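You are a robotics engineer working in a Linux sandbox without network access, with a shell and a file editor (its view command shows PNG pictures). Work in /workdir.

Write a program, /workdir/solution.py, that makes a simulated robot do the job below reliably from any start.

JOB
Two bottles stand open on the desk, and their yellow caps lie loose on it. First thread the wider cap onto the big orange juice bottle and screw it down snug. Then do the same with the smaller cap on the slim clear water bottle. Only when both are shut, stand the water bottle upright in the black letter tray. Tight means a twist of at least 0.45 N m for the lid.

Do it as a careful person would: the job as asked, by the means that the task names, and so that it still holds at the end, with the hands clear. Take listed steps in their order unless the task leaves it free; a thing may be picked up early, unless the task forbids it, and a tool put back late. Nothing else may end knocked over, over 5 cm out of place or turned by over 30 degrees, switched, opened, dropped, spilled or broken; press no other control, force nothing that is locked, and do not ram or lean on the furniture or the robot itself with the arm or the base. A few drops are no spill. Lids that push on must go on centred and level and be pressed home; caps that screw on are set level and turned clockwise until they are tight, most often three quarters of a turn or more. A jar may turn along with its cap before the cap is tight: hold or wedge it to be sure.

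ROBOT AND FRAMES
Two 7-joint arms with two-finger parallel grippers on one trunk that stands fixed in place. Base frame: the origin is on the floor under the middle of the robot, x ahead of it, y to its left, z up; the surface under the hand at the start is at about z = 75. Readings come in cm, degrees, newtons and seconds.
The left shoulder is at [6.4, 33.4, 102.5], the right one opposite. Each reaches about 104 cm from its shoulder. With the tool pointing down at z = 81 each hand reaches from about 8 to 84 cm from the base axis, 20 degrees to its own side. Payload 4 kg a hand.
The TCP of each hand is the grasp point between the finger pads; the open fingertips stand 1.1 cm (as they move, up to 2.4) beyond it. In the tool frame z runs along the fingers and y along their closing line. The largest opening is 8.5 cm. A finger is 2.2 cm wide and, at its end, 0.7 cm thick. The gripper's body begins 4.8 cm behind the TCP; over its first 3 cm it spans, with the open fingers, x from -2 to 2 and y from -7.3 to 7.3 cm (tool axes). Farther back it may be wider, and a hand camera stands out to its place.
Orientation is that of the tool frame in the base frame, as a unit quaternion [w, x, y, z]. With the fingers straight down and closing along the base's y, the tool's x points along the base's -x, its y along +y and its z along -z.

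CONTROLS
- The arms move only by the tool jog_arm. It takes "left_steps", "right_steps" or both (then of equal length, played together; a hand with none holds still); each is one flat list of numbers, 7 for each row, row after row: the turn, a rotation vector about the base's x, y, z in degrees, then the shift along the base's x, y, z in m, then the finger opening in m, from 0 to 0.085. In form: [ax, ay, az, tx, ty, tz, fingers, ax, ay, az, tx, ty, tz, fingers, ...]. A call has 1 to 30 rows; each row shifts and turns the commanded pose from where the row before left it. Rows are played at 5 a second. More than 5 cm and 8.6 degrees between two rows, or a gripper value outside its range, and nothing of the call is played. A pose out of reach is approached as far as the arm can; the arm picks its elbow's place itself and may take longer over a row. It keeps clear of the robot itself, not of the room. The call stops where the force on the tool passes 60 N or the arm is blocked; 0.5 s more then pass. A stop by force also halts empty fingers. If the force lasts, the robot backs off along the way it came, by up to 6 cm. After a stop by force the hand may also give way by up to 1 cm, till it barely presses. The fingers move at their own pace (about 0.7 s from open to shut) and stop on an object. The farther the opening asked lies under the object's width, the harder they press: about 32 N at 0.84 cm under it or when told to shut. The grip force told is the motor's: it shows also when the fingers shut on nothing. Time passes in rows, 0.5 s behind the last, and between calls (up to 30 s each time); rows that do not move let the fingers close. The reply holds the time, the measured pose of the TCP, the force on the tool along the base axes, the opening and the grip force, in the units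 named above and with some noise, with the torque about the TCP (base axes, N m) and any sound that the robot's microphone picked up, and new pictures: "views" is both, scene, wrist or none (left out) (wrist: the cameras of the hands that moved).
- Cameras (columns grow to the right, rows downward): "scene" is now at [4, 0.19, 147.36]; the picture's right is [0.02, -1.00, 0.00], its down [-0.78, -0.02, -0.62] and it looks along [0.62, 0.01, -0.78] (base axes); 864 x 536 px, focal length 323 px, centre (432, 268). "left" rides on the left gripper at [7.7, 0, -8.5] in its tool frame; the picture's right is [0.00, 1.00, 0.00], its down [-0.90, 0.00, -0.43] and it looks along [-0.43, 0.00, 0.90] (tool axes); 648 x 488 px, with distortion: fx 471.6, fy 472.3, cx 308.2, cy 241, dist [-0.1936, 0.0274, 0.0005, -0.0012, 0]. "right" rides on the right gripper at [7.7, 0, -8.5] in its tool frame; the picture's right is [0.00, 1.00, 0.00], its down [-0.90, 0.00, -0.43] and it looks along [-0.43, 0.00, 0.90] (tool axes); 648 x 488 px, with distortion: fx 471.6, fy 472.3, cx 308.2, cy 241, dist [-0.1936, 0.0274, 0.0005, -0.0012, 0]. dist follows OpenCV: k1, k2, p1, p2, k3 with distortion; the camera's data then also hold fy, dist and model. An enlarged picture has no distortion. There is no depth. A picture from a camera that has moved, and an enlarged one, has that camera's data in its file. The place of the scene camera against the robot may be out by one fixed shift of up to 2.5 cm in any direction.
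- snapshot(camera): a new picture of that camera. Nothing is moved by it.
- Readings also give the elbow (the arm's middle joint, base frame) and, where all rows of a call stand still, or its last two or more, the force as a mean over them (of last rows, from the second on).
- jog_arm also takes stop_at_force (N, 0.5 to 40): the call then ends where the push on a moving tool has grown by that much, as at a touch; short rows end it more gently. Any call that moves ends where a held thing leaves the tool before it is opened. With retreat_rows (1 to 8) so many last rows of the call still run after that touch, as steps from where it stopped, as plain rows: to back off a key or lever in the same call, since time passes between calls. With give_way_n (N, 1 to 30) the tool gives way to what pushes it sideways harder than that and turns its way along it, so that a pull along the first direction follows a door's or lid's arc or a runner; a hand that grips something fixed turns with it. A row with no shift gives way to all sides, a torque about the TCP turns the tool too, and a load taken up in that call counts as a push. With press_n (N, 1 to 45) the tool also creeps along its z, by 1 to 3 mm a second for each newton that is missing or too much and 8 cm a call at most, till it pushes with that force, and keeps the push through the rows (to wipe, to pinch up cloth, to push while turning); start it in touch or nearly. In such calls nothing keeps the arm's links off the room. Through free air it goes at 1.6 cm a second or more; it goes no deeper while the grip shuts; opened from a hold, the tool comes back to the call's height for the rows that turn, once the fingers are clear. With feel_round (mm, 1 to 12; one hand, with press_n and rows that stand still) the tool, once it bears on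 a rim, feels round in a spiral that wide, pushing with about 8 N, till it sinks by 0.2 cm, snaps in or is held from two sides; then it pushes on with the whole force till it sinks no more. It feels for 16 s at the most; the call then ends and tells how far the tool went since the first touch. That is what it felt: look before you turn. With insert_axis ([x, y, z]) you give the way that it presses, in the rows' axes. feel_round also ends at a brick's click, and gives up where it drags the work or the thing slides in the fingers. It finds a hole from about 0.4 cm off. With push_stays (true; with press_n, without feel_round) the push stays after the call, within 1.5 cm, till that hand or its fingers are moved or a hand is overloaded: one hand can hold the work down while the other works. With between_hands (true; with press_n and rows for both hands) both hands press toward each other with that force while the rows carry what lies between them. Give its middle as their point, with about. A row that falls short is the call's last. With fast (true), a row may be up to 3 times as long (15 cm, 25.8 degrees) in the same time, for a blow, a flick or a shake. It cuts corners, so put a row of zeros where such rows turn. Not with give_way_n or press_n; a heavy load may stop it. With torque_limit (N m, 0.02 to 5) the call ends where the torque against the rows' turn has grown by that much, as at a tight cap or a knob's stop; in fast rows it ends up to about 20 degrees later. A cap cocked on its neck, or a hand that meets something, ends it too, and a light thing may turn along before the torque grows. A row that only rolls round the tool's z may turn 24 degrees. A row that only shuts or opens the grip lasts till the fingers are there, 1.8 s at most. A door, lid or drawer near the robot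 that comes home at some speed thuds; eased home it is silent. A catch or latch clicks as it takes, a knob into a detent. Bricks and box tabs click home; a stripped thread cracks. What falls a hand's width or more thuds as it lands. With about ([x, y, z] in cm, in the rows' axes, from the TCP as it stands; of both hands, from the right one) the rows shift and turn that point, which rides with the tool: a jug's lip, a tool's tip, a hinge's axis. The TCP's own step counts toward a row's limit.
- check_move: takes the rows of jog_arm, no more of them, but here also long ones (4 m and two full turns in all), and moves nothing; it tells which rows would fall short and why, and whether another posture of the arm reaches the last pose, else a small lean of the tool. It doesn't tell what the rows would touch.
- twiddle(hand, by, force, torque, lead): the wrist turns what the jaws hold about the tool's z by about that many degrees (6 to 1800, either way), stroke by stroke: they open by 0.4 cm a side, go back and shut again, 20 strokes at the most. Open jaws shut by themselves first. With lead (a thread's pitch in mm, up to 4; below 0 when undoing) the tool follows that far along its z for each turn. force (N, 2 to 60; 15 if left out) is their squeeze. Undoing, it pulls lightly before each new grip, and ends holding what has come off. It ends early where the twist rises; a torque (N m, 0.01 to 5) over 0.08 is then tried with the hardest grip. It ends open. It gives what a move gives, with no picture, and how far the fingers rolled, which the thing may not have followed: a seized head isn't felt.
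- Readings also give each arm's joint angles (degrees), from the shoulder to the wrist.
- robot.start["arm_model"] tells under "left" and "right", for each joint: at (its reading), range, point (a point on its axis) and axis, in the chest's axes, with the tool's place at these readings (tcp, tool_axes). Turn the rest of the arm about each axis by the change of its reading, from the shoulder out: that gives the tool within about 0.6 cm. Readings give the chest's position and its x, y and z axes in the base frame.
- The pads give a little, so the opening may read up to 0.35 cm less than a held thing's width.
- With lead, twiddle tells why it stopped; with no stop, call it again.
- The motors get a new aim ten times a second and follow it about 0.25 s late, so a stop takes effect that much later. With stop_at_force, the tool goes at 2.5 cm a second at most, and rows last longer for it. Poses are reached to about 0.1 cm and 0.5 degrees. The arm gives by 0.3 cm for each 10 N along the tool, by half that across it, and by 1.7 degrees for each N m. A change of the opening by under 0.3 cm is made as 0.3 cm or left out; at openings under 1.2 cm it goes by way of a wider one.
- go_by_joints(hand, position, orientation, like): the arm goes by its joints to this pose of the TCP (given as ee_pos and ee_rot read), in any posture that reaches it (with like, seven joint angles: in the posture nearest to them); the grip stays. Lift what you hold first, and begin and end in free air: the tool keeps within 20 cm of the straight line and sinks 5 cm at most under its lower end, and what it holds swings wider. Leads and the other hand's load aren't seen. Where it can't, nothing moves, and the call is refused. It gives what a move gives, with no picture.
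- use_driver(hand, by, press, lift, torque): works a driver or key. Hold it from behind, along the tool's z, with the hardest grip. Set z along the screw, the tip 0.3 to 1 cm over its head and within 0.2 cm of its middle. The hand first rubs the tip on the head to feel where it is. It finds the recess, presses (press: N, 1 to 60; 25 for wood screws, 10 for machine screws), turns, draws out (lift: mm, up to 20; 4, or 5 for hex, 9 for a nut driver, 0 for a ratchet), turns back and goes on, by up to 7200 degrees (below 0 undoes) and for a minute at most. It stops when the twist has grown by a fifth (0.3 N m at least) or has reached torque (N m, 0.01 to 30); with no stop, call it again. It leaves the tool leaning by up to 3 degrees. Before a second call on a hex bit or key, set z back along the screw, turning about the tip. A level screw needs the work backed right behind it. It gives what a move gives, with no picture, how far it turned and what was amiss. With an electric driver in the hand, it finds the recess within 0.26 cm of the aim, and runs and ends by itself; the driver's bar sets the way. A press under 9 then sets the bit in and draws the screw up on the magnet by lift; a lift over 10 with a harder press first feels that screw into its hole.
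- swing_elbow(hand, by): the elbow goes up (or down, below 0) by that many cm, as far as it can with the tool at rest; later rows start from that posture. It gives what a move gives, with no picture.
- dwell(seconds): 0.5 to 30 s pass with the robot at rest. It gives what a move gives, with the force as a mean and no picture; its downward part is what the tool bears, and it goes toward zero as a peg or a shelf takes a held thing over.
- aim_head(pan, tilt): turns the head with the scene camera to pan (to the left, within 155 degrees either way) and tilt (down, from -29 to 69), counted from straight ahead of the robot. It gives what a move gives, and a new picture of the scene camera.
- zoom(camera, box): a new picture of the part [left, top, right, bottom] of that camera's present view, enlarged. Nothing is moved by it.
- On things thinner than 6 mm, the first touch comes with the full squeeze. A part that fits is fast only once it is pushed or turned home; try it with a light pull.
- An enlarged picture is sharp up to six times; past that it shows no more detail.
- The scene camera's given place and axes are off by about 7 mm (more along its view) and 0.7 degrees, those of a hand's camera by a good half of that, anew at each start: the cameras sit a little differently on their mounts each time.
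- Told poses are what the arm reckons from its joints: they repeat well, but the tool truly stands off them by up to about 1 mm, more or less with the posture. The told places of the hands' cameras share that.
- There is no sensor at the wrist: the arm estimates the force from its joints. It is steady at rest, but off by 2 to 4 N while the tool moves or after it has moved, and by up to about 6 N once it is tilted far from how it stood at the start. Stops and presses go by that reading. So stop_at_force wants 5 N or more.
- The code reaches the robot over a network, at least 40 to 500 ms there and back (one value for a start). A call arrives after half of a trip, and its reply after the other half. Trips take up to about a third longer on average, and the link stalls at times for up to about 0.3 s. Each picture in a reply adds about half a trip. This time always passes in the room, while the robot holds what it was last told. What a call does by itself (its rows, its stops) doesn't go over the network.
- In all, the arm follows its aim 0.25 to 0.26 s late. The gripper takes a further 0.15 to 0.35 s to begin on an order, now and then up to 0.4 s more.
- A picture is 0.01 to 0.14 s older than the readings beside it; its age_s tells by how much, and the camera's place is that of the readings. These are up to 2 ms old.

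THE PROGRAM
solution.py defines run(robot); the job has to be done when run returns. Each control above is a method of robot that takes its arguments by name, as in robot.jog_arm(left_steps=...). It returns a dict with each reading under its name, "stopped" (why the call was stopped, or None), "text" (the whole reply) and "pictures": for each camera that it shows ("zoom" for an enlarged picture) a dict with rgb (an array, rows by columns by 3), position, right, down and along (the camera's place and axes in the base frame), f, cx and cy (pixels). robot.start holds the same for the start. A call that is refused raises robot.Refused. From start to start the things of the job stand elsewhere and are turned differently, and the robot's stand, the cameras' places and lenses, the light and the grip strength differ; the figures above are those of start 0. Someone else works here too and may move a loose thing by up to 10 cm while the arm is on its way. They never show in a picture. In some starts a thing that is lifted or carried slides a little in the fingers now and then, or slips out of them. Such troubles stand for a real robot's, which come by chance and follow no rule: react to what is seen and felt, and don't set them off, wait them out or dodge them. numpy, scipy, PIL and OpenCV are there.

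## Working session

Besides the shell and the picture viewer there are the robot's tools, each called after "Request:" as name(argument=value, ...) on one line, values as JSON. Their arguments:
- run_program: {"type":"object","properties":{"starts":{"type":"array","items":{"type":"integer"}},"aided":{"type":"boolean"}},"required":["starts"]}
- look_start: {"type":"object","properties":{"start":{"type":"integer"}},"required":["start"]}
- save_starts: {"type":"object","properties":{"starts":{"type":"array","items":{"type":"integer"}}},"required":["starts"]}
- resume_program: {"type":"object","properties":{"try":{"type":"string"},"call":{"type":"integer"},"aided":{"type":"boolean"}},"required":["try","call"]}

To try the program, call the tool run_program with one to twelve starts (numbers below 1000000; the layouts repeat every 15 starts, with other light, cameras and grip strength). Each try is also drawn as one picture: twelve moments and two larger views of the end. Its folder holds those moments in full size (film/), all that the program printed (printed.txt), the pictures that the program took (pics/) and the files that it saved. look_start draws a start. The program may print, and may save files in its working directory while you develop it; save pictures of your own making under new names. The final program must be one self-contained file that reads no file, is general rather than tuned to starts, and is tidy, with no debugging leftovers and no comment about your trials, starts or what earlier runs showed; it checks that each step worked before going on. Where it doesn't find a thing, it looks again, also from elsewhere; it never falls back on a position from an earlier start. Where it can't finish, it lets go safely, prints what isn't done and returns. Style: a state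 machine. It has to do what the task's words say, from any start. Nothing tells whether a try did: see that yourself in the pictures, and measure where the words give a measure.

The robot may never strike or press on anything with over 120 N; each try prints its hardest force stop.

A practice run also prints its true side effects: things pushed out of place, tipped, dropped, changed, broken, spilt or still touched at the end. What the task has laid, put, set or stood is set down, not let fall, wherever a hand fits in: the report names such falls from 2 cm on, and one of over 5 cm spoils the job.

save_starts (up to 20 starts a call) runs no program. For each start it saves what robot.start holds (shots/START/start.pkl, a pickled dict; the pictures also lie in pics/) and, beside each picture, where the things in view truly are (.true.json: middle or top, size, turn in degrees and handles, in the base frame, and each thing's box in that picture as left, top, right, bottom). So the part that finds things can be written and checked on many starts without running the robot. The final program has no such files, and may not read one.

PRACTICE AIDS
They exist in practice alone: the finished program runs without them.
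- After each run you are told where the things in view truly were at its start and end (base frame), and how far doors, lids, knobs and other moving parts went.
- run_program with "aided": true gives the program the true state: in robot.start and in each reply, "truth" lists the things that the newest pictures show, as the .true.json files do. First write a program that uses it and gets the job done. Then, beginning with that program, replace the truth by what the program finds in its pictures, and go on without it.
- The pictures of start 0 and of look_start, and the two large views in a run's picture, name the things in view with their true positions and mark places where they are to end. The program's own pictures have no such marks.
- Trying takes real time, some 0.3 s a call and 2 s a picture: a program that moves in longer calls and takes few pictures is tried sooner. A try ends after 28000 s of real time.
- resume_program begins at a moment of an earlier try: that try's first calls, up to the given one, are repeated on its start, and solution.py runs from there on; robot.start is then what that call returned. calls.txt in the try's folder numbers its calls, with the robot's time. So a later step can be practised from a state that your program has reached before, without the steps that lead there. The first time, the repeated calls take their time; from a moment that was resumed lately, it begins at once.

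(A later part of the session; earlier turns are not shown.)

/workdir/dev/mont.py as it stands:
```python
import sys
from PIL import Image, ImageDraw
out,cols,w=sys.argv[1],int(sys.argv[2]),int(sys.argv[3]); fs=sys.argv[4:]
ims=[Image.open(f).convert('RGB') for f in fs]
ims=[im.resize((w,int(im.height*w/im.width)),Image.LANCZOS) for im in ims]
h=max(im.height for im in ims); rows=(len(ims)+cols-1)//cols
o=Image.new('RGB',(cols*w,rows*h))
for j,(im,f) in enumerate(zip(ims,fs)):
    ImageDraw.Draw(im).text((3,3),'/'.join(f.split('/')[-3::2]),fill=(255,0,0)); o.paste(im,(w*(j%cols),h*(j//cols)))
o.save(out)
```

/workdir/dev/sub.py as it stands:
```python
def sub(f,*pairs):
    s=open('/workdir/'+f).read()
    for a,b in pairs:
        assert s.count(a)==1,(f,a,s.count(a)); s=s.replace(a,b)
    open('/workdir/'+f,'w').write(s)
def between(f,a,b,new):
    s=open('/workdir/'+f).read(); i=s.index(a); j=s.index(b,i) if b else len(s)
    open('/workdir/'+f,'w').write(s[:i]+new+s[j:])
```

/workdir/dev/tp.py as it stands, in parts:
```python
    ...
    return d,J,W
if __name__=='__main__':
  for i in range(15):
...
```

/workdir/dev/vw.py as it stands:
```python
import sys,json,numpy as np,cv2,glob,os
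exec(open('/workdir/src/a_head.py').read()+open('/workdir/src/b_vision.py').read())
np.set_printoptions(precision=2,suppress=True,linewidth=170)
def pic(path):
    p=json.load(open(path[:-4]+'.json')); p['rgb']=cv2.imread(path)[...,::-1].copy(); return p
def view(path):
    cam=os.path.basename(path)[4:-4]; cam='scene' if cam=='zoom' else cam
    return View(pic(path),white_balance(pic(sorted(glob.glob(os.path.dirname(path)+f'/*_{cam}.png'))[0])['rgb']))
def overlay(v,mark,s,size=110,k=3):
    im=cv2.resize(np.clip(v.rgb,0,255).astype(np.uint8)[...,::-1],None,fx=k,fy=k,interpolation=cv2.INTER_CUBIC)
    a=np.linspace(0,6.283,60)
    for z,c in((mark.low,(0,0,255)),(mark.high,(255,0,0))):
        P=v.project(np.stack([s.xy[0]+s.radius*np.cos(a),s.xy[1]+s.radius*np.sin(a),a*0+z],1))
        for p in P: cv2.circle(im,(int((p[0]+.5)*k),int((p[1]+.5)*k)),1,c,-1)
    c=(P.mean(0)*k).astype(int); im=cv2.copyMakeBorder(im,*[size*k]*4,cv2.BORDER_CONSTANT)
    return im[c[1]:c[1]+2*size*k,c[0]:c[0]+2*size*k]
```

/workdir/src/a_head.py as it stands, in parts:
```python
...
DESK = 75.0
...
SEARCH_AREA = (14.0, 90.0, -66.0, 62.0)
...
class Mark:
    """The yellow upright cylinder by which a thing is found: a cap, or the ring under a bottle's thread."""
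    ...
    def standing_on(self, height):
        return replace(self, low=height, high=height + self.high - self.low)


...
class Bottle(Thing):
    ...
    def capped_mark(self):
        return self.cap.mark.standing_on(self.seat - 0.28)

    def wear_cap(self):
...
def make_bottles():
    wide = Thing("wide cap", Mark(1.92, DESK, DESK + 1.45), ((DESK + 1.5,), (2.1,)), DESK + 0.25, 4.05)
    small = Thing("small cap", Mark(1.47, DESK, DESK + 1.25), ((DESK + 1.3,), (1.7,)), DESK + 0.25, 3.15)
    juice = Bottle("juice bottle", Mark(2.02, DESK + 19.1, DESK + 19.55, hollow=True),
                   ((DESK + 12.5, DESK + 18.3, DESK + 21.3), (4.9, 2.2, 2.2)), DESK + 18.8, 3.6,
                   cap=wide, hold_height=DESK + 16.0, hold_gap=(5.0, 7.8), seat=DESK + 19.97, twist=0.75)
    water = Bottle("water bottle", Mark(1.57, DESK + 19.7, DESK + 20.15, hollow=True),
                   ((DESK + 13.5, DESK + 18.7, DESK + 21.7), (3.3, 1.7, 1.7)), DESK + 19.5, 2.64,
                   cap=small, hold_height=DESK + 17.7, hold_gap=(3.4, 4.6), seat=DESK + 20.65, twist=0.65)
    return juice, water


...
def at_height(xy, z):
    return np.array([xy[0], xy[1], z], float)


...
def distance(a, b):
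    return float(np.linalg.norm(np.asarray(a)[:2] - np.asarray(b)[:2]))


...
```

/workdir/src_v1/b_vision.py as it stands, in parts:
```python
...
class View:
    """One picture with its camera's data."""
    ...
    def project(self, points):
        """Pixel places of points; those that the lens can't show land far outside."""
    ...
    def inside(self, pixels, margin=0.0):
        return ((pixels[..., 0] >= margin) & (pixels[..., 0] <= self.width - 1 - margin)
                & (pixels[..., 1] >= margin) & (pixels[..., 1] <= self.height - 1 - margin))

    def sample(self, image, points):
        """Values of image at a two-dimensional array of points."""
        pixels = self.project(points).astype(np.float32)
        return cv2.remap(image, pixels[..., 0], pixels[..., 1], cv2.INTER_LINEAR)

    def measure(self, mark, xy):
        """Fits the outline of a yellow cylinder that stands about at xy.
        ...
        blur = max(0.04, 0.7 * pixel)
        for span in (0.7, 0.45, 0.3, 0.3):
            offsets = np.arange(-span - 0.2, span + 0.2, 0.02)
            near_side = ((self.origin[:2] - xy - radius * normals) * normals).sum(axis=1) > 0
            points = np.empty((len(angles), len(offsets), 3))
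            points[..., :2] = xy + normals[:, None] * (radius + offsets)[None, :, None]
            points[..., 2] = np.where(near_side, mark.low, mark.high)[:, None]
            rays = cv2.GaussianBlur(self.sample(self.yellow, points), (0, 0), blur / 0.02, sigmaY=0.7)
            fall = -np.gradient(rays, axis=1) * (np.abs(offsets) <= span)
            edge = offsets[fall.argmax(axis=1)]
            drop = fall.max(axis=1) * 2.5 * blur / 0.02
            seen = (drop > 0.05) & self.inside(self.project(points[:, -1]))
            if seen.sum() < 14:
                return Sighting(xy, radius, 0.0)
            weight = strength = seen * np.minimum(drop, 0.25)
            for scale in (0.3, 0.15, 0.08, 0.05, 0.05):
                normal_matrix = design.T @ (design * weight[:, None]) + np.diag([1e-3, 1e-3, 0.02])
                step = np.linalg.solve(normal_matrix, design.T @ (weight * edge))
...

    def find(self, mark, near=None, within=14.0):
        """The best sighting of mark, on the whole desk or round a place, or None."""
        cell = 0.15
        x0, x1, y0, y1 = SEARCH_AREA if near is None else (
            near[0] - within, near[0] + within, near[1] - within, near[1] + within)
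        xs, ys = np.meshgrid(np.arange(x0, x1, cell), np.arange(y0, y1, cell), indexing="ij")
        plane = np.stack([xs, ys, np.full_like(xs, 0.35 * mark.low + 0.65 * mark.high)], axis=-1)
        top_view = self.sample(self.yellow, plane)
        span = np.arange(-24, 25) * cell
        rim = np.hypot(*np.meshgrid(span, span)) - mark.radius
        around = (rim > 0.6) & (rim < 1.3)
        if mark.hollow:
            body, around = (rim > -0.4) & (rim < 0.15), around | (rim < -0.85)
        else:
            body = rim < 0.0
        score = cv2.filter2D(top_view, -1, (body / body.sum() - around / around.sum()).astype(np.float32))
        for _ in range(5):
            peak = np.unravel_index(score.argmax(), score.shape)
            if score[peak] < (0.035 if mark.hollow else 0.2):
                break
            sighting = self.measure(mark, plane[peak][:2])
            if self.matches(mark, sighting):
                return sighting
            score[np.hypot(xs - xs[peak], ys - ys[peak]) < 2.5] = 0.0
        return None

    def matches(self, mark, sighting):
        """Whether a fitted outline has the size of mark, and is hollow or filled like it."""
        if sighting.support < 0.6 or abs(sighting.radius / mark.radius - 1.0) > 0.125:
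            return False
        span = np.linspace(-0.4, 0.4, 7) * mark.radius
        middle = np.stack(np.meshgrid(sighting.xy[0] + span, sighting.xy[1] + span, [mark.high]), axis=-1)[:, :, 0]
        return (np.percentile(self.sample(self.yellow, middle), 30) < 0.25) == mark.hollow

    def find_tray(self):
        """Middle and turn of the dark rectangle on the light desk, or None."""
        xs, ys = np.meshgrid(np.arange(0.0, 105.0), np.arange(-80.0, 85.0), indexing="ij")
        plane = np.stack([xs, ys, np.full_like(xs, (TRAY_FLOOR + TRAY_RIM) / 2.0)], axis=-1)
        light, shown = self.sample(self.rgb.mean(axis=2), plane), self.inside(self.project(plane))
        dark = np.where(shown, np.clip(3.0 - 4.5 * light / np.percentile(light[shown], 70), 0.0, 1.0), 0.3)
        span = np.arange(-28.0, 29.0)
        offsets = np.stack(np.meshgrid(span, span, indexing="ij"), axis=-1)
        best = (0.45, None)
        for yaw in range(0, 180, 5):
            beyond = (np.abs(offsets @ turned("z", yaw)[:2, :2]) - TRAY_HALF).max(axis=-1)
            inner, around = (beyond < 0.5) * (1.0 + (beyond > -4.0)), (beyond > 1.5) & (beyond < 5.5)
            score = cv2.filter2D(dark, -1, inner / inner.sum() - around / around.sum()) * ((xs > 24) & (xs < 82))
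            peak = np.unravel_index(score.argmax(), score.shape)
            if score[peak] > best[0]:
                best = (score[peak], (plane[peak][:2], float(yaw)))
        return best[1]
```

Request:
run_program(starts=[13,10,4,9,1,3], aided=true)

```text
start 13: the program ran to its end; ended at 582 s after 288 calls; force stops 0; side effects: none; picture: runs/021_start13/film.png
truly, at the start (base frame, cm): orange juice bottle middle [78.2, -6.3, 85.4], turned 135.0 degrees; water bottle middle [67.1, 14.3, 85.6], turned 12.0 degrees; letter tray top [37.3, 27.3, 75.4], turned -7.0 degrees; letter tray middle [37.3, 27.3, 78.2], turned -7.0 degrees; lid middle [37.0, -29.0, 75.7], turned 90.0 degrees; lid middle [35.0, -5.0, 75.6], turned 90.0 degrees
truly, at the end (base frame, cm): orange juice bottle middle [77.9, -6.3, 85.4], turned 109.0 degrees; water bottle middle [50.3, -3.2, 85.6], turned -3.0 degrees; letter tray top [37.3, 27.3, 75.4], turned -7.0 degrees
[0 s] survey
[29 s] choose [78.  -6.3] [67.  14.2] [ 36.7 -28.9] [34.7 -5.1]
[29 s] bring_near
[69 s] choose [ 63. -15.] [67.  14.2] [ 36.7 -28.9] [34.7 -5.1]
[69 s] steady
[122 s] fetch_cap
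[148 s] seat_cap
[163 s] screw_down
[175 s] tighten
The wide cap is on the juice bottle, tightened with 0.75 N m.
[191 s] let_go
[211 s] choose [ 62.3 -15.4] [67.  14.2] [34.7 -5.1]
[211 s] bring_near
[250 s] choose [ 62.3 -15.4] [51. -3.] [34.7 -5.1]
[250 s] steady
[295 s] fetch_cap
[318 s] seat_cap
[337 s] screw_down
[348 s] tighten
The small cap is on the water bottle, tightened with 0.71 N m.
[360 s] let_go
[381 s] choose [ 62.3 -15.4] [50.3 -3.4]
[381 s] put_back
[427 s] choose [78.  -6.3] [50.3 -3.4]
[427 s] stow
stow: the water bottle isn't to be seen
[451 s] recover
[453 s] survey
[467 s] choose [77.4 -6.8] [50.1 -3.3]
[467 s] stow
stow: the water bottle isn't to be seen
[482 s] recover
[484 s] survey
[498 s] choose [77.4 -6.8] [50.1 -3.4]
[498 s] stow
stow: the water bottle isn't to be seen
[513 s] recover
[515 s] survey
[529 s] choose [77.4 -6.8] [50.1 -3.4]
[529 s] stow
stow: the water bottle isn't to be seen
[544 s] recover
[546 s] survey
[560 s] choose [77.4 -6.8] [50.1 -3.4]
[560 s] stow
stow: the water bottle isn't to be seen
[575 s] give_up
Not done: the water bottle doesn't stand in the tray.

start 10: the program ran to its end; ended at 394 s after 195 calls; force stops 0; side effects: none; picture: runs/021_start10/film.png
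truly, at the start (base frame, cm): orange juice bottle middle [42.8, -6.7, 85.4], turned 164.0 degrees; water bottle middle [30.4, 7.7, 85.6], turned -71.0 degrees; letter tray top [38.2, 39.5, 75.4], turned 55.0 degrees; lid middle [35.0, -5.0, 75.6], turned 90.0 degrees; lid middle [37.0, -29.0, 75.7], turned 90.0 degrees; letter tray middle [38.2, 39.5, 78.2], turned 55.0 degrees
truly, at the end (base frame, cm): orange juice bottle middle [42.6, -6.7, 85.4], turned 162.0 degrees; water bottle middle [30.4, 7.7, 85.6], turned -71.0 degrees; letter tray top [38.2, 39.5, 75.4], turned 55.0 degrees; letter tray middle [38.2, 39.5, 78.2], turned 55.0 degrees
[0 s] survey
[21 s] choose [42.3 -6.3] [29.7  7.9] [ 36.6 -28.1] [34.4 -4.3]
[21 s] steady
steady: the juice bottle isn't to be seen
[35 s] recover
[35 s] survey
[51 s] choose [42.3 -6.9] [30.   7.4] [ 36.3 -28.9] [34.4 -5.2]
[51 s] steady
[88 s] fetch_cap
[112 s] seat_cap
[129 s] screw_down
[140 s] tighten
The wide cap is on the juice bottle, tightened with 0.78 N m.
[147 s] let_go
[165 s] choose [42.5 -6.7] [30.   7.4] [34.4 -5.2]
[165 s] lay_out_cap
lay_out_cap: the small cap isn't to be seen
[192 s] recover
[198 s] survey
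[228 s] choose [42. -7.] [30.   7.4] [34.4 -5.2]
[228 s] lay_out_cap
lay_out_cap: the small cap isn't to be seen
[254 s] recover
[260 s] survey
[276 s] choose [42. -7.] [30.   7.3] [34.4 -5.1]
[276 s] lay_out_cap
lay_out_cap: the small cap isn't to be seen
[296 s] recover
[303 s] survey
[318 s] choose [42. -7.] [29.9  7.4] [34.4 -5.2]
[318 s] lay_out_cap
lay_out_cap: the small cap isn't to be seen
[338 s] recover
[345 s] survey
[360 s] choose [42. -7.] [30.   7.3] [34.4 -5.2]
[360 s] lay_out_cap
lay_out_cap: the small cap isn't to be seen
[381 s] give_up
Not done: the water bottle isn't shut tight; the water bottle doesn't stand in the tray.

start 4: the program ran to its end; ended at 980 s after 452 calls; force stops 0; side effects: none; picture: runs/021_start4/film.png
truly, at the start (base frame, cm): orange juice bottle middle [44.8, -41.7, 85.4], turned -157.0 degrees; water bottle middle [35.5, 3.1, 85.6], turned -116.0 degrees; letter tray top [57.8, 19.8, 75.4], turned -177.0 degrees; lid middle [40.0, -5.0, 75.6], turned 90.0 degrees; letter tray middle [57.8, 19.8, 78.2], turned -177.0 degrees; lid middle [42.0, -29.0, 75.7], turned 90.0 degrees
truly, at the end (base frame, cm): orange juice bottle middle [45.2, -41.7, 85.4], turned -159.0 degrees; water bottle middle [57.1, 20.3, 86.0], turned -138.0 degrees; letter tray top [57.8, 19.8, 75.4], turned -177.0 degrees; lid middle [45.2, -41.7, 95.4], turned 70.0 degrees
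truly, parts that move: clamp jaw slides from 0 (shut) to 32 (open) mm: -0 at the start, -0 to -0 on the way, -0 at the end
[0 s] survey
[20 s] choose [ 44.9 -42.1] [35.8  3. ] [ 42.1 -29.6] [40.3 -5.2]
[20 s] lay_out_cap
[65 s] choose [ 44.9 -42.1] [35.8  3. ] [ 36. -27.] [40.3 -5.2]
[65 s] steady
[113 s] fetch_cap
[143 s] seat_cap
SLIDE [ 0.04 -0.18 -0.05]
[170 s] screw_down
[181 s] tighten
The wide cap is on the juice bottle, tightened with 0.85 N m.
[191 s] let_go
[212 s] choose [ 44.9 -42. ] [35.8  3. ] [40.3 -5.2]
[212 s] lay_out_cap
[250 s] choose [ 44.9 -42. ] [35.8  3. ] [45. -9.]
[250 s] steady
[290 s] fetch_cap
[313 s] seat_cap
SLIDE [-0.38 -0.04  0.85]
seat_cap: the small cap doesn't sit on the neck
[329 s] recover
[366 s] survey
[397 s] choose [ 45.1 -42.2] [35.7  2.9] [45.2 -9.1]
[397 s] steady
[434 s] fetch_cap
[458 s] seat_cap
[477 s] screw_down
[488 s] tighten
The small cap is on the water bottle, tightened with 0.62 N m.
[503 s] let_go
[522 s] choose [ 45.1 -42.2] [35.4  2.9]
[522 s] stow
[572 s] survey
survey: the water bottle isn't to be found
[636 s] recover
[636 s] survey
survey: the water bottle isn't to be found
[719 s] recover
[719 s] survey
survey: the water bottle isn't to be found
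[806 s] recover
[806 s] survey
survey: the water bottle isn't to be found
[891 s] recover
[891 s] survey
survey: the water bottle isn't to be found
[975 s] give_up
Not done: the water bottle doesn't stand in the tray.

start 9: the program ran to its end; ended at 163 s after 106 calls; force stops 0; side effects: none; picture: runs/021_start9/film.png
truly, at the start (base frame, cm): orange juice bottle middle [72.7, -30.8, 85.4], turned 157.0 degrees; water bottle middle [68.7, 9.7, 85.6], turned -116.0 degrees; letter tray top [61.4, 36.3, 75.4], turned 78.0 degrees; lid middle [47.0, -29.0, 75.7], turned 90.0 degrees; lid middle [45.0, -5.0, 75.6], turned 90.0 degrees
truly, at the end (base frame, cm): orange juice bottle middle [65.9, -33.2, 85.4], turned 157.0 degrees; water bottle middle [68.7, 9.7, 85.6], turned -116.0 degrees; letter tray top [61.4, 36.3, 75.4], turned 78.0 degrees
[0 s] survey
[25 s] choose [ 72.8 -30.7] [69.   9.8] [ 47.2 -29. ] [45.2 -5. ]
[25 s] bring_near
[50 s] choose [ 66. -33.] [69.   9.8] [ 47.2 -29. ] [45.2 -5. ]
[50 s] steady
steady: the juice bottle isn't to be seen
[63 s] recover
[63 s] survey
[82 s] choose [ 65.8 -33.1] [68.8  9.8] [ 47.2 -28.9] [45.2 -4.9]
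[82 s] steady
steady: the juice bottle isn't to be seen
[86 s] recover
[86 s] survey
[106 s] choose [ 65.8 -33.2] [68.7  9.8] [ 47.2 -28.9] [45.2 -4.9]
[106 s] steady
steady: the juice bottle isn't to be seen
[110 s] recover
[110 s] survey
[130 s] choose [ 65.8 -33.1] [68.8  9.8] [ 47.2 -28.9] [45.2 -4.9]
[130 s] steady
steady: the juice bottle isn't to be seen
[134 s] recover
[134 s] survey
[154 s] choose [ 65.9 -33.1] [68.7  9.8] [ 47.2 -28.9] [45.2 -4.9]
[154 s] steady
steady: the juice bottle isn't to be seen
[158 s] give_up
Not done: the juice bottle isn't shut tight; the water bottle isn't shut tight; the water bottle doesn't stand in the tray; the juice bottle isn't back in its place.

start 1: the program ran to its end; ended at 560 s after 292 calls; force stops 0; side effects: none; picture: runs/021_start1/film.png
truly, at the start (base frame, cm): orange juice bottle middle [27.3, -19.9, 85.4], turned 20.0 degrees; water bottle middle [48.9, 6.2, 85.6], turned 19.0 degrees; letter tray top [37.9, 33.9, 75.4], turned 136.0 degrees; lid middle [37.0, -29.0, 75.7], turned 90.0 degrees; lid middle [35.0, -5.0, 75.6], turned 90.0 degrees
truly, at the end (base frame, cm): orange juice bottle middle [27.5, -20.2, 85.4], turned 21.0 degrees; water bottle middle [38.3, 33.4, 86.0], turned 2.0 degrees; letter tray top [37.9, 33.9, 75.4], turned 136.0 degrees; lid middle [38.3, 33.4, 96.4], turned -121.0 degrees; lid middle [27.5, -20.2, 95.4], turned -21.0 degrees
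[0 s] survey
[26 s] choose [ 28.2 -19.4] [49.6  6.9] [ 38.1 -28.8] [35.6 -4.3]
[26 s] steady
[72 s] fetch_cap
[98 s] seat_cap
[114 s] screw_down
[120 s] tighten
tighten: the wide cap doesn't get tight
[135 s] recover
[153 s] survey
[179 s] choose [ 27.3 -19.3] [48.6  7. ] [34.7 -4.3]
[179 s] steady
[212 s] return_to_cap
[227 s] screw_down
[230 s] tighten
The wide cap is on the juice bottle, tightened with 0.77 N m.
[237 s] let_go
[255 s] choose [ 27.6 -20.1] [48.6  7. ] [34.7 -4.3]
[255 s] steady
[298 s] fetch_cap
[322 s] seat_cap
[339 s] screw_down
[350 s] tighten
tighten: the small cap doesn't get tight
[365 s] recover
[384 s] survey
[406 s] choose [ 27.8 -19.6] [48.8  6.7]
[406 s] steady
[440 s] return_to_cap
[455 s] screw_down
[456 s] tighten
The small cap is on the water bottle, tightened with 0.69 N m.
[463 s] let_go
[482 s] choose [ 27.8 -19.6] [49.3  5.8]
[482 s] stow
[533 s] survey
[556 s] choose [ 28.2 -19.8] [38.1 33.8]
[556 s] finish
Both bottles are shut, and the water bottle stands in the tray.

start 3: the program ran to its end; ended at 520 s after 291 calls; force stops 0; side effects: none; picture: runs/021_start3/film.png
truly, at the start (base frame, cm): orange juice bottle middle [59.1, -36.9, 85.4], turned 178.0 degrees; water bottle middle [73.8, 5.0, 85.6], turned -173.0 degrees; letter tray top [43.2, 36.9, 75.4], turned -35.0 degrees; lid middle [42.0, -24.0, 75.7], turned 90.0 degrees; lid middle [40.0, 0.0, 75.6], turned 90.0 degrees; letter tray middle [43.2, 36.9, 78.2], turned -35.0 degrees
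truly, at the end (base frame, cm): orange juice bottle middle [59.5, -36.9, 85.4], turned 179.0 degrees; water bottle middle [57.8, -2.7, 85.6], turned -177.0 degrees; letter tray top [43.2, 36.9, 75.4], turned -35.0 degrees; lid middle [59.5, -36.9, 95.4], turned 40.0 degrees
[0 s] survey
[25 s] choose [ 59.1 -36.9] [73.9  4.9] [ 42.  -24.1] [40.1 -0.2]
[25 s] steady
[69 s] fetch_cap
[97 s] seat_cap
SLIDE [ 0.05 -0.13 -0.34]
[128 s] screw_down
[139 s] tighten
The wide cap is on the juice bottle, tightened with 0.86 N m.
[147 s] let_go
[167 s] choose [ 59.5 -37.2] [73.9  4.9] [40.1 -0.2]
[167 s] bring_near
[206 s] choose [ 59.5 -37.2] [57. -3.] [40.1 -0.2]
[206 s] steady
[251 s] fetch_cap
[275 s] seat_cap
[295 s] screw_down
[305 s] tighten
The small cap is on the water bottle, tightened with 0.71 N m.
[312 s] let_go
[332 s] choose [ 59.5 -37.2] [57.8 -2.8]
[332 s] stow
stow: the water bottle isn't to be seen
[354 s] recover
[357 s] survey
[376 s] choose [ 59.5 -37. ] [57.9 -2.9]
[376 s] stow
stow: the water bottle isn't to be seen
[392 s] recover
[395 s] survey
[414 s] choose [ 59.5 -37. ] [57.9 -2.9]
[414 s] stow
stow: the water bottle isn't to be seen
[429 s] recover
[432 s] survey
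[458 s] choose [ 59.5 -37. ] [57.9 -3. ]
[458 s] stow
stow: the water bottle isn't to be seen
[474 s] recover
[477 s] survey
[496 s] choose [ 59.5 -37. ] [58.  -2.9]
[496 s] stow
stow: the water bottle isn't to be seen
[512 s] give_up
Not done: the water bottle doesn't stand in the tray.
```

```bash
cd /workdir && cat > dev/fails.py <<'E'
import sys,re,glob,os
# prints the last wrist picture before each message that matches
run,pat=sys.argv[1],sys.argv[2]
pics=sorted(glob.glob(f'runs/{run}/pics/*.png'))
pics=[p for p in pics if not os.path.basename(p).startswith('000')]
k=-1
for l in open(f'runs/{run}/log.txt'):
    if re.match(r'#\d+ (snapshot|zoom|aim_head)',l): k+=1
    if l.startswith('>>>') and re.search(pat,l): print(pics[k])
E
for s in 13 10 9 3; do python3 dev/fails.py 021_start$s "to be seen" | head -2; done | tee /tmp/l; python3 dev/mont.py /tmp/m.png 4 480 $(cat /tmp/l)
```

```text
runs/021_start13/pics/243_right.png
runs/021_start13/pics/264_right.png
runs/021_start10/pics/020_right.png
runs/021_start10/pics/120_left.png
runs/021_start9/pics/041_right.png
runs/021_start9/pics/062_right.png
runs/021_start3/pics/206_left.png
runs/021_start3/pics/234_left.png
```

View /tmp/m.png

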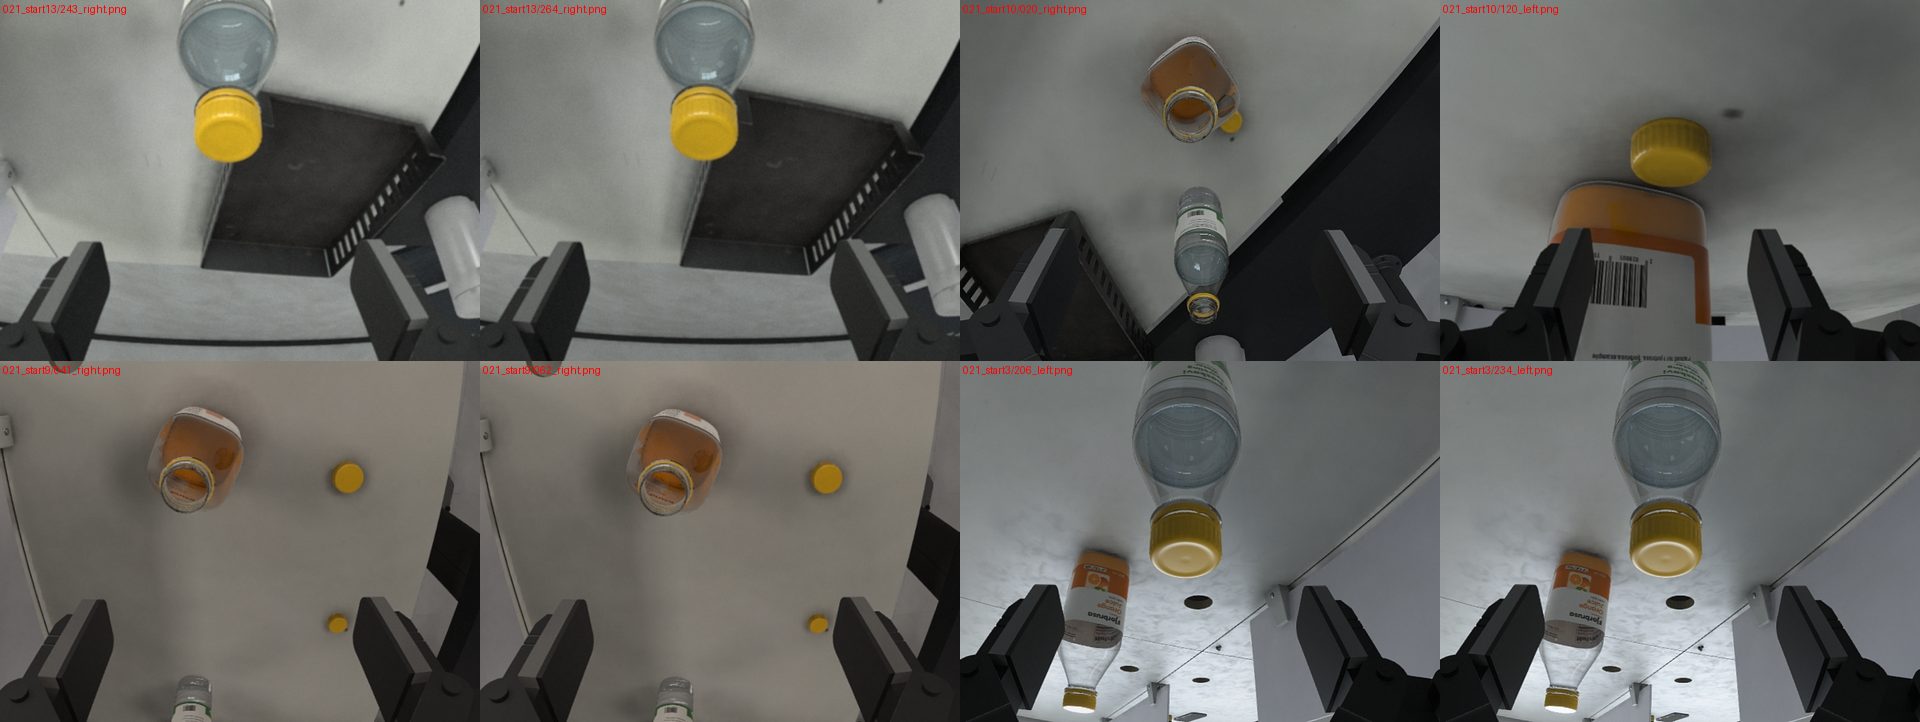

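```bash
cd /workdir && cat > dev/ds.py <<'E'
# dataset: (picture path, {key: (xyz, tilt)}) from aided runs' logs
import re,glob,os,ast,pickle
def load(run):
    pics=[p for p in sorted(glob.glob(f'{run}/pics/*.png')) if not os.path.basename(p).startswith('000')]
    k=-1; T={}; out=[]; pend=None; state=''
    for l in open(f'{run}/log.txt'):
        m=re.match(r'\s+truth #\d+ (\S+) (\[.*\]) yaw (\S+) tilt (\S+)',l)
        if m: T[m[1]]=(ast.literal_eval(m[2]),m[4]); continue
        if pend: out.append((pend,dict(T),state)); pend=None
        m=re.match(r'>>> \[\d+ s\] (\w+)',l)
        if m: state=m[1]
        if re.match(r'#\d+ (snapshot|zoom|aim_head)',l): k+=1; pend=pics[k] if k<len(pics) else None
    return out
def everything():
    return [x for r in sorted(glob.glob('runs/*')) if os.path.exists(r+'/log.txt') and int(r[5:8]) not in (18,19,20) and 'truth #' in open(r+'/log.txt').read() for x in load(r)]
E
cat > dev/t.py <<'E'
exec(open('dev/vw.py').read())
J,W=make_bottles()
cases=[('runs/021_start13/pics/243_right.png',W.capped_mark,(50.3,-3.2)),('runs/021_start10/pics/020_right.png',J.mark,(42.8,-6.7)),
('runs/021_start10/pics/120_left.png',W.cap.mark,(35,-5)),('runs/021_start9/pics/041_right.png',J.mark,(65.9,-33.2)),('runs/021_start3/pics/206_left.png',W.capped_mark,(57.8,-2.7))]
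ims=[]
for f,m,xy in cases:
    v=view(f); s=v.measure(m,np.array(xy)); print(f,v.origin,s,v.matches(m,s))
    om=v.measure
    def mm(mark,xy):
        r=om(mark,xy); print('    try',xy,r,v.matches(mark,r)); return r
    v.measure=mm; v.find(m,near=np.array(xy))
    a=overlay(v,m,s,90,2); v.rgb=np.repeat(v.yellow[...,None],3,2)*400; ims.append(np.vstack([a,overlay(v,m,s,90,2)]))
cv2.imwrite('/tmp/m.png',np.hstack(ims))
E
python3 dev/t.py; grep -n -A40 "] stow" runs/021_start4/log.txt | grep -E "truth|snapshot|>>>" | cut -c1-140 | head -30
```

```text
runs/021_start13/pics/243_right.png [ 50.98 -14.49 108.45] Sighting(xy=array([50.21, -3.41]), radius=np.float64(1.6775829619987506), support=0.5972222222222222) False
    try [50.25 -3.25] Sighting(xy=array([50.21, -3.41]), radius=np.float64(1.6750465426917633), support=0.6388888888888888) False
runs/021_start10/pics/020_right.png [ 46.74 -12.55 119.46] Sighting(xy=array([42.64, -7.07]), radius=np.float64(2.0258583950073463), support=1.0) True
    try [29.85  6.45] Sighting(xy=array([29.88,  7.95]), radius=np.float64(1.6684502039699762), support=1.0) False
    try [37.95 -8.1 ] Sighting(xy=array([37.95, -8.1 ]), radius=2.02, support=0.0) False
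    try [40.8  -9.75] Sighting(xy=array([40.8 , -9.75]), radius=2.02, support=0.0) False
    try [42.75 -7.2 ] Sighting(xy=array([42.65, -7.07]), radius=np.float64(2.023971914364259), support=1.0) True
runs/021_start10/pics/120_left.png [22.63 -6.47 83.74] Sighting(xy=array([34.91, -4.97]), radius=np.float64(1.6729518445279645), support=0.9722222222222222) False
    try [35.55 -4.9 ] Sighting(xy=array([34.91, -4.97]), radius=np.float64(1.6717950751675312), support=0.9583333333333334) False
    try [33.   -5.05] Sighting(xy=array([34.9 , -4.97]), radius=np.float64(1.6625131177971921), support=1.0) False
runs/021_start9/pics/041_right.png [ 62.75 -40.66 119.47] Sighting(xy=array([ 65.88, -33.17]), radius=np.float64(2.0567015286152603), support=1.0) True
    try [ 51.9 -34. ] Sighting(xy=array([ 52.97, -33.56]), radius=np.float64(1.2383362191971972), support=0.5833333333333334) False
    try [ 54.45 -32.5 ] Sighting(xy=array([ 53.27, -33.24]), radius=np.float64(1.285605294336585), support=0.5416666666666666) False
    try [ 52.8  -19.45] Sighting(xy=array([ 52.09, -19.09]), radius=np.float64(0.866176693384504), support=1.0) False
    try [ 54.3 -35.5] Sighting(xy=array([ 54.3, -35.5]), radius=2.02, support=0.0) False
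    try [ 51.9  -21.85] Sighting(xy=array([ 51.9 , -21.85]), radius=2.02, support=0.0) False
runs/021_start3/pics/206_left.png [ 52.35   8.22 104.92] Sighting(xy=array([57.18, -1.95]), radius=np.float64(1.3291466179261888), support=0.8055555555555556) False
    try [56.7  -0.95] Sighting(xy=array([57.01, -1.69]), radius=np.float64(1.5127208989145218), support=0.7638888888888888) False
351:>>> [522 s] stow
354-#256 snapshot {'camera': 'scene'}
358-#260 snapshot {'camera': 'left'}
360-#262 snapshot {'camera': 'left'}
364-      truth #265 water [35.2, 3.2, 88.6] yaw -138.0 tilt 0
365-      truth #265 lid3.2 [35.1, 3.2, 98.9] yaw -100.0 tilt 0
367-      truth #266 water [35.3, 3.2, 94.1] yaw -138.0 tilt 0
368-      truth #266 lid3.2 [35.2, 3.2, 104.4] yaw -100.0 tilt 0
370-      truth #267 water [57.0, 20.2, 94.0] yaw -138.0 tilt 0
371-      truth #267 lid3.2 [56.9, 20.2, 104.4] yaw -100.0 tilt 0
373-      truth #268 water [57.1, 20.3, 86.1] yaw -138.0 tilt 0
374-      truth #268 lid3.2 [57.0, 20.3, 96.4] yaw -100.0 tilt 0
375-      truth #268 clamp [92.0, 9.7, 76.1] yaw None tilt None
379->>> [572 s] survey
381-#273 snapshot {'camera': 'scene'}
389-#281 snapshot {'camera': 'right'}
```

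View /tmp/m.png

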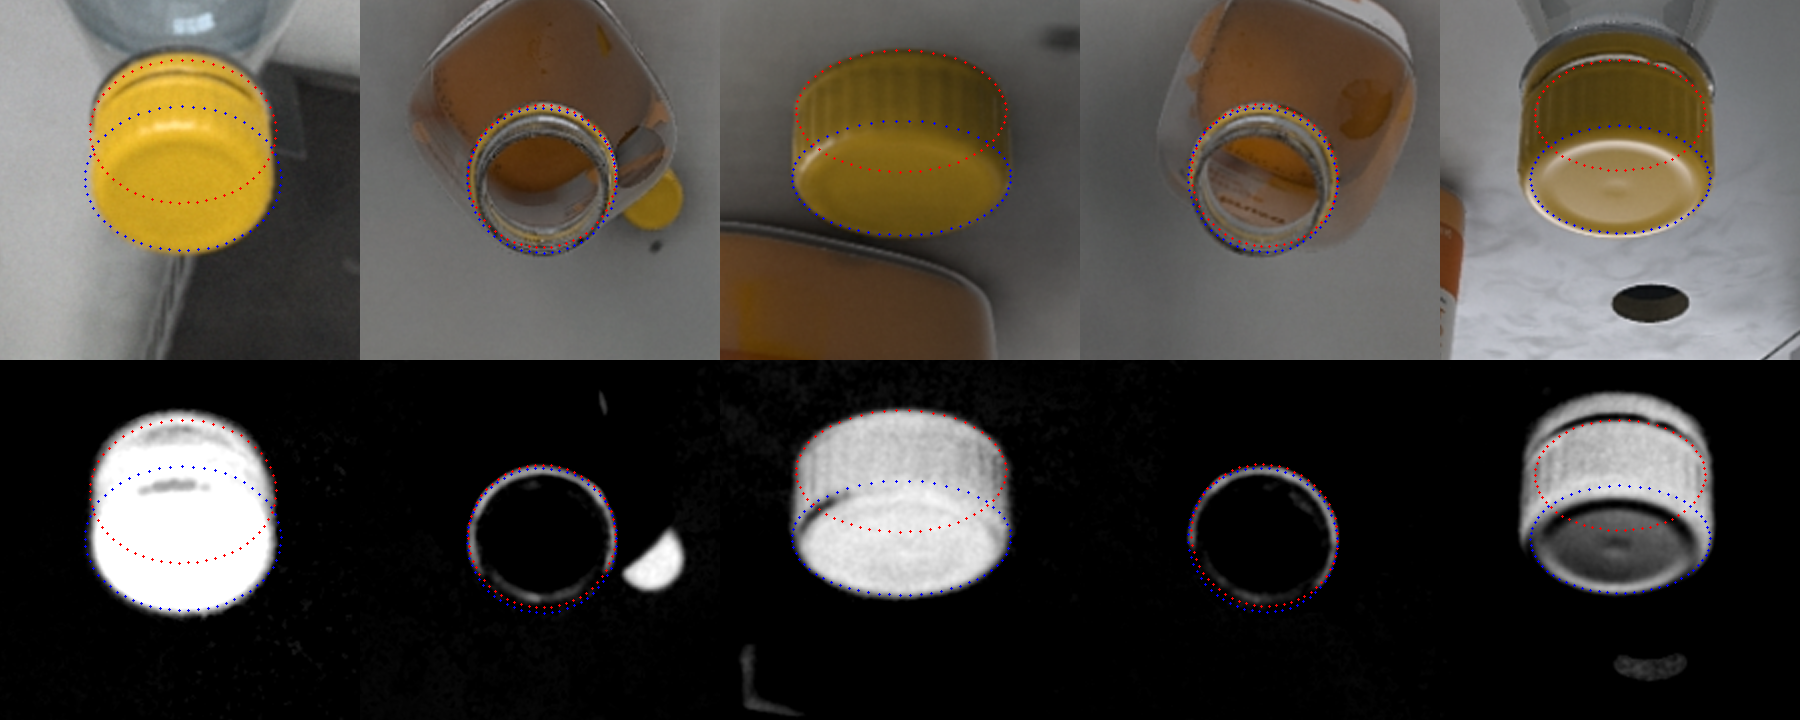

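```bash
cd /workdir && cat > dev/cal.py <<'E'
exec(open('dev/vw.py').read()); exec(open('dev/ds.py').read())
D=everything(); print(len(D))
import collections
rows=collections.defaultdict(list)
for f,T,state in D:
    if 'scene' in f or 'zoom' in f: continue
    v=None
    for key,r,h in (('lid3.2',1.5,1.25),('lid4.1',1.95,1.45)):
        if key not in T: continue
        p=np.array(T[key][0])
        if p[2]>76 or state in('seat_cap',): continue
        v=v or view(f)
        if np.linalg.norm(v.origin-p)>40 or not v.inside(v.project(p[None]),70)[0]: continue
        m=Mark(r,DESK,DESK+h); s=v.measure(m,p[:2])
        if s.support<0.9: continue
        # raw edge points in the picture
        ang=np.radians(np.arange(0,360,6)); c=v.project(at_height(s.xy,DESK+h/2)[None])[0]
        R=np.arange(0,130,0.25); P=c+np.stack([np.cos(ang),np.sin(ang)],1)[:,None]*R[None,:,None]
        y=cv2.remap(v.yellow,P[...,0].astype(np.float32),P[...,1].astype(np.float32),cv2.INTER_LINEAR)
        y=cv2.GaussianBlur(y,(0,0),4,sigmaY=0.01)
        rr=r*v.data['f']/np.linalg.norm(v.origin-p)
        fall=-np.gradient(y,axis=1)*((R>0.6*rr)&(R<1.5*rr))
        rows[key].append((v.data|{'rgb':np.zeros((488,648,3),np.uint8)[:8,:8]},s.xy,c,ang,R[fall.argmax(1)],f))
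import pickle; pickle.dump(dict(rows),open('/tmp/cal.pkl','wb')); print({k:len(v) for k,v in rows.items()})
E
python3 dev/cal.py; cat > dev/cal2.py <<'E'
exec(open('dev/vw.py').read())
import pickle
from scipy.optimize import least_squares
from scipy.spatial import ConvexHull
rows=pickle.load(open('/tmp/cal.pkl','rb'))
a=np.linspace(0,2*np.pi,90,endpoint=False)
def resid(v,xy,prof,c,ang,R):
    P=np.concatenate([v.project(np.stack([xy[0]+r*np.cos(a),xy[1]+r*np.sin(a),a*0+DESK+z],1)) for r,z in prof])
    eq=ConvexHull(P).equations; E=c+np.stack([np.cos(ang),np.sin(ang)],1)*R[:,None]
    return (E@eq[:,:2].T+eq[:,2]).max(1)*np.linalg.norm(v.origin-at_height(xy,DESK))/v.data['f']
for key,x0 in (('lid3.2',[1.57,1.5,1.1]),('lid4.1',[2.0,1.95,1.3])):
    data=[(View(d,np.ones(3,np.float32)),xy,c,ang,R) for d,xy,c,ang,R,f in rows[key]]
    el=np.array([np.degrees(np.arcsin((d[0].origin[2]-75)/np.linalg.norm(d[0].origin-at_height(d[1],75)))) for d in data])
    o=np.argsort(el); pick=list(o[:10])+list(o[10::max(1,len(o)//14)]); data=[data[i] for i in pick]; print(el[pick].round())
    def fun(x):
        prof=[(x[0],0),(x[1],x[2])]
        return np.concatenate([resid(v,xy+x[3+2*i:5+2*i],prof,c,ang,R) for i,(v,xy,c,ang,R) in enumerate(data)])
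    r=least_squares(fun,x0+[0]*2*len(data),loss='soft_l1',f_scale=0.03,diff_step=None,max_nfev=25)
    print(key,r.x[:3],np.median(np.abs(r.fun)), np.median(r.fun.reshape(len(data),-1),1))
E
python3 dev/cal2.py
```

```text
865
{'lid4.1': 26, 'lid3.2': 29}
[35. 35. 35. 35. 35. 36. 45. 45. 45. 45. 45. 53. 64. 66. 67. 78. 78. 78. 78. 79.]
lid3.2 [1.44 1.5  1.48] 0.03414736950226792 [ 0.04  0.03  0.04  0.03  0.03 -0.06  0.02 -0.08  0.02  0.02  0.02 -0.07 -0.03 -0.05 -0.04 -0.02 -0.02  0.01 -0.03 -0.03]
[49. 52. 55. 56. 56. 57. 57. 64. 65. 65. 66. 76. 78. 78. 78. 78. 78. 78. 78. 79. 79. 79. 79. 79. 80. 80.]
lid4.1 [1.87 1.95 1.56] 0.030248126535685906 [ 0.03 -0.   -0.04  0.04  0.03 -0.06 -0.01  0.01  0.03 -0.02  0.03  0.02 -0.02 -0.03 -0.02  0.02 -0.03  0.04 -0.02 -0.08 -0.04  0.03 -0.01  0.03  0.02  0.01]
```

```bash
cd /workdir && python3 - <<'E'
import sys; sys.path.insert(0,'dev')
from sub import *
sub('src/a_head.py',
("Mark(1.92, DESK, DESK + 1.45)","Mark(1.92, DESK, DESK + 1.55)"),
("Mark(1.47, DESK, DESK + 1.25)","Mark(1.48, DESK, DESK + 1.42)"),
("""        return self.cap.mark.standing_on(self.seat - 0.28)
""","""        \"\"\"The cap and the ring under it, as one.\"\"\"
        cap = self.cap.mark.standing_on(self.seat - 0.28)
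        return Mark(cap.radius + 0.05, self.mark.low, cap.high)
"""))
sub('src/b_vision.py',
("""            fall = -np.gradient(rays, axis=1) * (np.abs(offsets) <= span)
""","""            outermost = np.maximum.accumulate(rays[:, ::-1], axis=1)[:, ::-1]
            fall = -np.gradient(outermost, axis=1) * (np.abs(offsets) <= span)
"""))
between('src/b_vision.py',"    def find(self, mark","    def find_tray",'''    def candidates(self, mark, area):
        """Places within area where the picture is yellow about as mark would make it, likeliest first."""
        cell = 0.15
        xs, ys = np.meshgrid(np.arange(*area[:2], cell), np.arange(*area[2:], cell), indexing="ij")
        plane = np.stack([xs, ys, np.full_like(xs, 0.35 * mark.low + 0.65 * mark.high)], axis=-1)
        top_view = np.minimum(self.sample(self.yellow, plane) / 0.3, 1.0)
        span = np.arange(-24, 25) * cell
        rim = np.hypot(*np.meshgrid(span, span)) - mark.radius
        body, around = rim < 0.0, (rim > 0.6) & (rim < 1.3)
        if mark.hollow:
            top_view = cv2.morphologyEx(top_view, cv2.MORPH_TOPHAT, np.ones((7, 7), np.uint8))
            body, around = (rim > -0.4) & (rim < 0.15), around | (rim < -0.85)
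        score = cv2.filter2D(top_view, -1, (body / body.sum() - around / around.sum()).astype(np.float32))
        for _ in range(8):
            peak = np.unravel_index(score.argmax(), score.shape)
            if score[peak] < (0.07 if mark.hollow else 0.3):
                return
            yield plane[peak][:2]
            score[np.hypot(xs - xs[peak], ys - ys[peak]) < 2.0] = 0.0

    def find(self, mark, near=None, within=14.0):
        """The best sighting of mark, on the whole desk or round a place, or None."""
        area = SEARCH_AREA if near is None else np.repeat(near, 2) + within * np.array([-1.0, 1.0, -1.0, 1.0])
        for xy in itertools.chain([] if near is None else [near], self.candidates(mark, area)):
            sighting = self.measure(mark, xy)
            if self.matches(mark, sighting):
                return sighting
        return None

    def filled(self, mark, xy):
        """The share of yellow well inside the outline of mark."""
        span = np.linspace(-0.5, 0.5, 9) * mark.radius
        inner = np.stack(np.meshgrid(xy[0] + span, xy[1] + span, [mark.low, mark.high]), axis=-1).reshape(9, -1, 3)
        return float(np.minimum(self.sample(self.yellow, inner) / 0.2, 1.0).mean())

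    def matches(self, mark, sighting):
        """Whether a fitted outline has the size of mark, and is hollow or filled like it."""
        return (sighting.support >= 0.6 and abs(sighting.radius / mark.radius - 1.0) < 0.125
                and (self.filled(mark, sighting.xy) < 0.55) == mark.hollow)

''')
E
cat > dev/reg.py <<'E'
exec(open('dev/vw.py').read()); exec(open('dev/ds.py').read())
import pickle
from multiprocessing import Pool
cv2.setNumThreads(1)
def targets(T,state):
    J,W=make_bottles(); out=[]
    for b,bk,ck in ((J,'orang','lid4.1'),(W,'water','lid3.2')):
        bp=np.array(T[bk][0]) if bk in T else None; cp=np.array(T[ck][0]) if ck in T else None
        on=bp is not None and cp is not None and cp[2]>94 and cp[2]-bp[2]<10.9
        if bp is not None and bp[2]<86.3: out.append((b.name+(' capped' if on else ''),b.capped_mark if on else b.mark,bp[:2]))
        if cp is not None and cp[2]<76: out.append((b.cap.name,b.cap.mark,cp[:2]))
    return out
def one(x):
    f,T,state=x
    if 'scene' in f: return []
    v=view(f); res=[]
    for name,m,xy in targets(T,state):
        c=at_height(xy,m.high); d=np.linalg.norm(v.origin-c); px=v.project(c[None]); rr=m.radius*v.data['f']/d
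        vis=bool(v.inside(px,1.6*rr)[0]) and ('zoom' in f or d<45)
        s=v.find(m); t=v.measure(m,xy) if vis else None
        res.append(dict(f=f,name=name,state=state,vis=vis,d=d,err=None if s is None else distance(s.xy,xy),xy=xy,m=m,t=t,fill=t and v.filled(m,t.xy),
              el=np.degrees(np.arcsin((v.origin[2]-c[2])/d))))
    return res
if __name__=='__main__':
    D=[x for x in everything() if len(sys.argv)<2 or any(a in x[0] for a in sys.argv[1:])]
    with Pool(2) as p: R=[r for rs in p.map(one,D,8) for r in rs]
    for r in R: r['m']=tuple(vars(r['m']).values()); r['t']=r['t'] and tuple(vars(r['t']).values())
    pickle.dump(R,open('/tmp/reg.pkl','wb'))
E
cat > dev/reg2.py <<'E'
import pickle,numpy as np,collections
R=pickle.load(open('/tmp/reg.pkl','rb'))
for kind in ('zoom','wrist'):
  for name in sorted({r['name'] for r in R}):
    a=[r for r in R if r['name']==name and (('zoom' in r['f'])==(kind=='zoom'))]
    vis=[r for r in a if r['vis']]; tol=3.0 if kind=='zoom' else 2.0
    ok=[r for r in vis if r['err'] is not None and r['err']<tol]
    fp=[r for r in a if r['err'] is not None and r['err']>=tol]
    good=[r for r in vis if r['t'][2]>0.6]
    q=lambda x:np.percentile(x,[0,5,50,95,100]).round(2) if len(x) else ''
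    print(kind,name,len(ok),'/',len(vis),'false',len(fp),'size',q([r['t'][1]/r['m'][0] for r in good]),'fill',q([r['fill'] for r in good]),'err',q([r['err'] for r in ok]))
E
time python3 dev/reg.py; python3 dev/reg2.py
```

```text
zoom juice bottle 20 / 20 false 23 size [0.98 0.98 1.02 1.03 1.03] fill [0.01 0.02 0.04 0.46 0.46] err [0.12 0.13 1.77 2.46 2.47]
zoom juice bottle capped 32 / 32 false 0 size [0.93 0.93 0.96 1.   1.  ] fill [0.99 0.99 1.   1.   1.  ] err [0.21 0.21 0.66 1.53 1.53]
zoom small cap 41 / 41 false 0 size [0.96 0.97 0.99 1.01 1.01] fill [1. 1. 1. 1. 1.] err [0.36 0.38 1.39 1.89 1.89]
zoom water bottle 75 / 75 false 0 size [1.   1.03 1.03 1.05 1.06] fill [0.08 0.08 0.09 0.13 0.13] err [0.12 0.49 1.66 2.27 2.29]
zoom water bottle capped 20 / 20 false 0 size [0.91 0.91 0.92 0.97 0.98] fill [0.99 0.99 1.   1.   1.  ] err [0.41 0.41 1.6  2.29 2.3 ]
zoom wide cap 41 / 43 false 0 size [0.97 0.98 1.   1.   1.  ] fill [1. 1. 1. 1. 1.] err [0.31 0.51 1.55 2.14 2.14]
wrist juice bottle 120 / 125 false 0 size [0.97 0.97 1.01 1.03 1.05] fill [0.   0.   0.01 0.03 0.06] err [0.01 0.06 0.36 1.03 1.19]
wrist juice bottle capped 56 / 57 false 0 size [0.95 0.95 0.97 1.   1.01] fill [0.67 1.   1.   1.   1.  ] err [0.1  0.13 0.5  0.99 1.06]
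wrist small cap 131 / 143 false 0 size [0.91 0.92 0.98 1.03 1.05] fill [0.94 1.   1.   1.   1.  ] err [0.03 0.14 0.37 0.92 1.08]
wrist water bottle 124 / 134 false 0 size [0.94 0.98 1.02 1.05 1.08] fill [0.   0.01 0.04 0.09 0.11] err [0.01 0.11 0.34 1.02 1.18]
wrist water bottle capped 60 / 73 false 0 size [0.77 0.77 0.95 1.02 1.03] fill [0.89 0.9  1.   1.   1.  ] err [0.12 0.13 0.47 0.96 1.04]
wrist wide cap 63 / 69 false 0 size [0.96 0.97 0.99 1.02 1.03] fill [1. 1. 1. 1. 1.] err [0.06 0.11 0.31 0.95 1.07]
real	1m18.766s
user	2m5.837s
sys	0m28.958s
```

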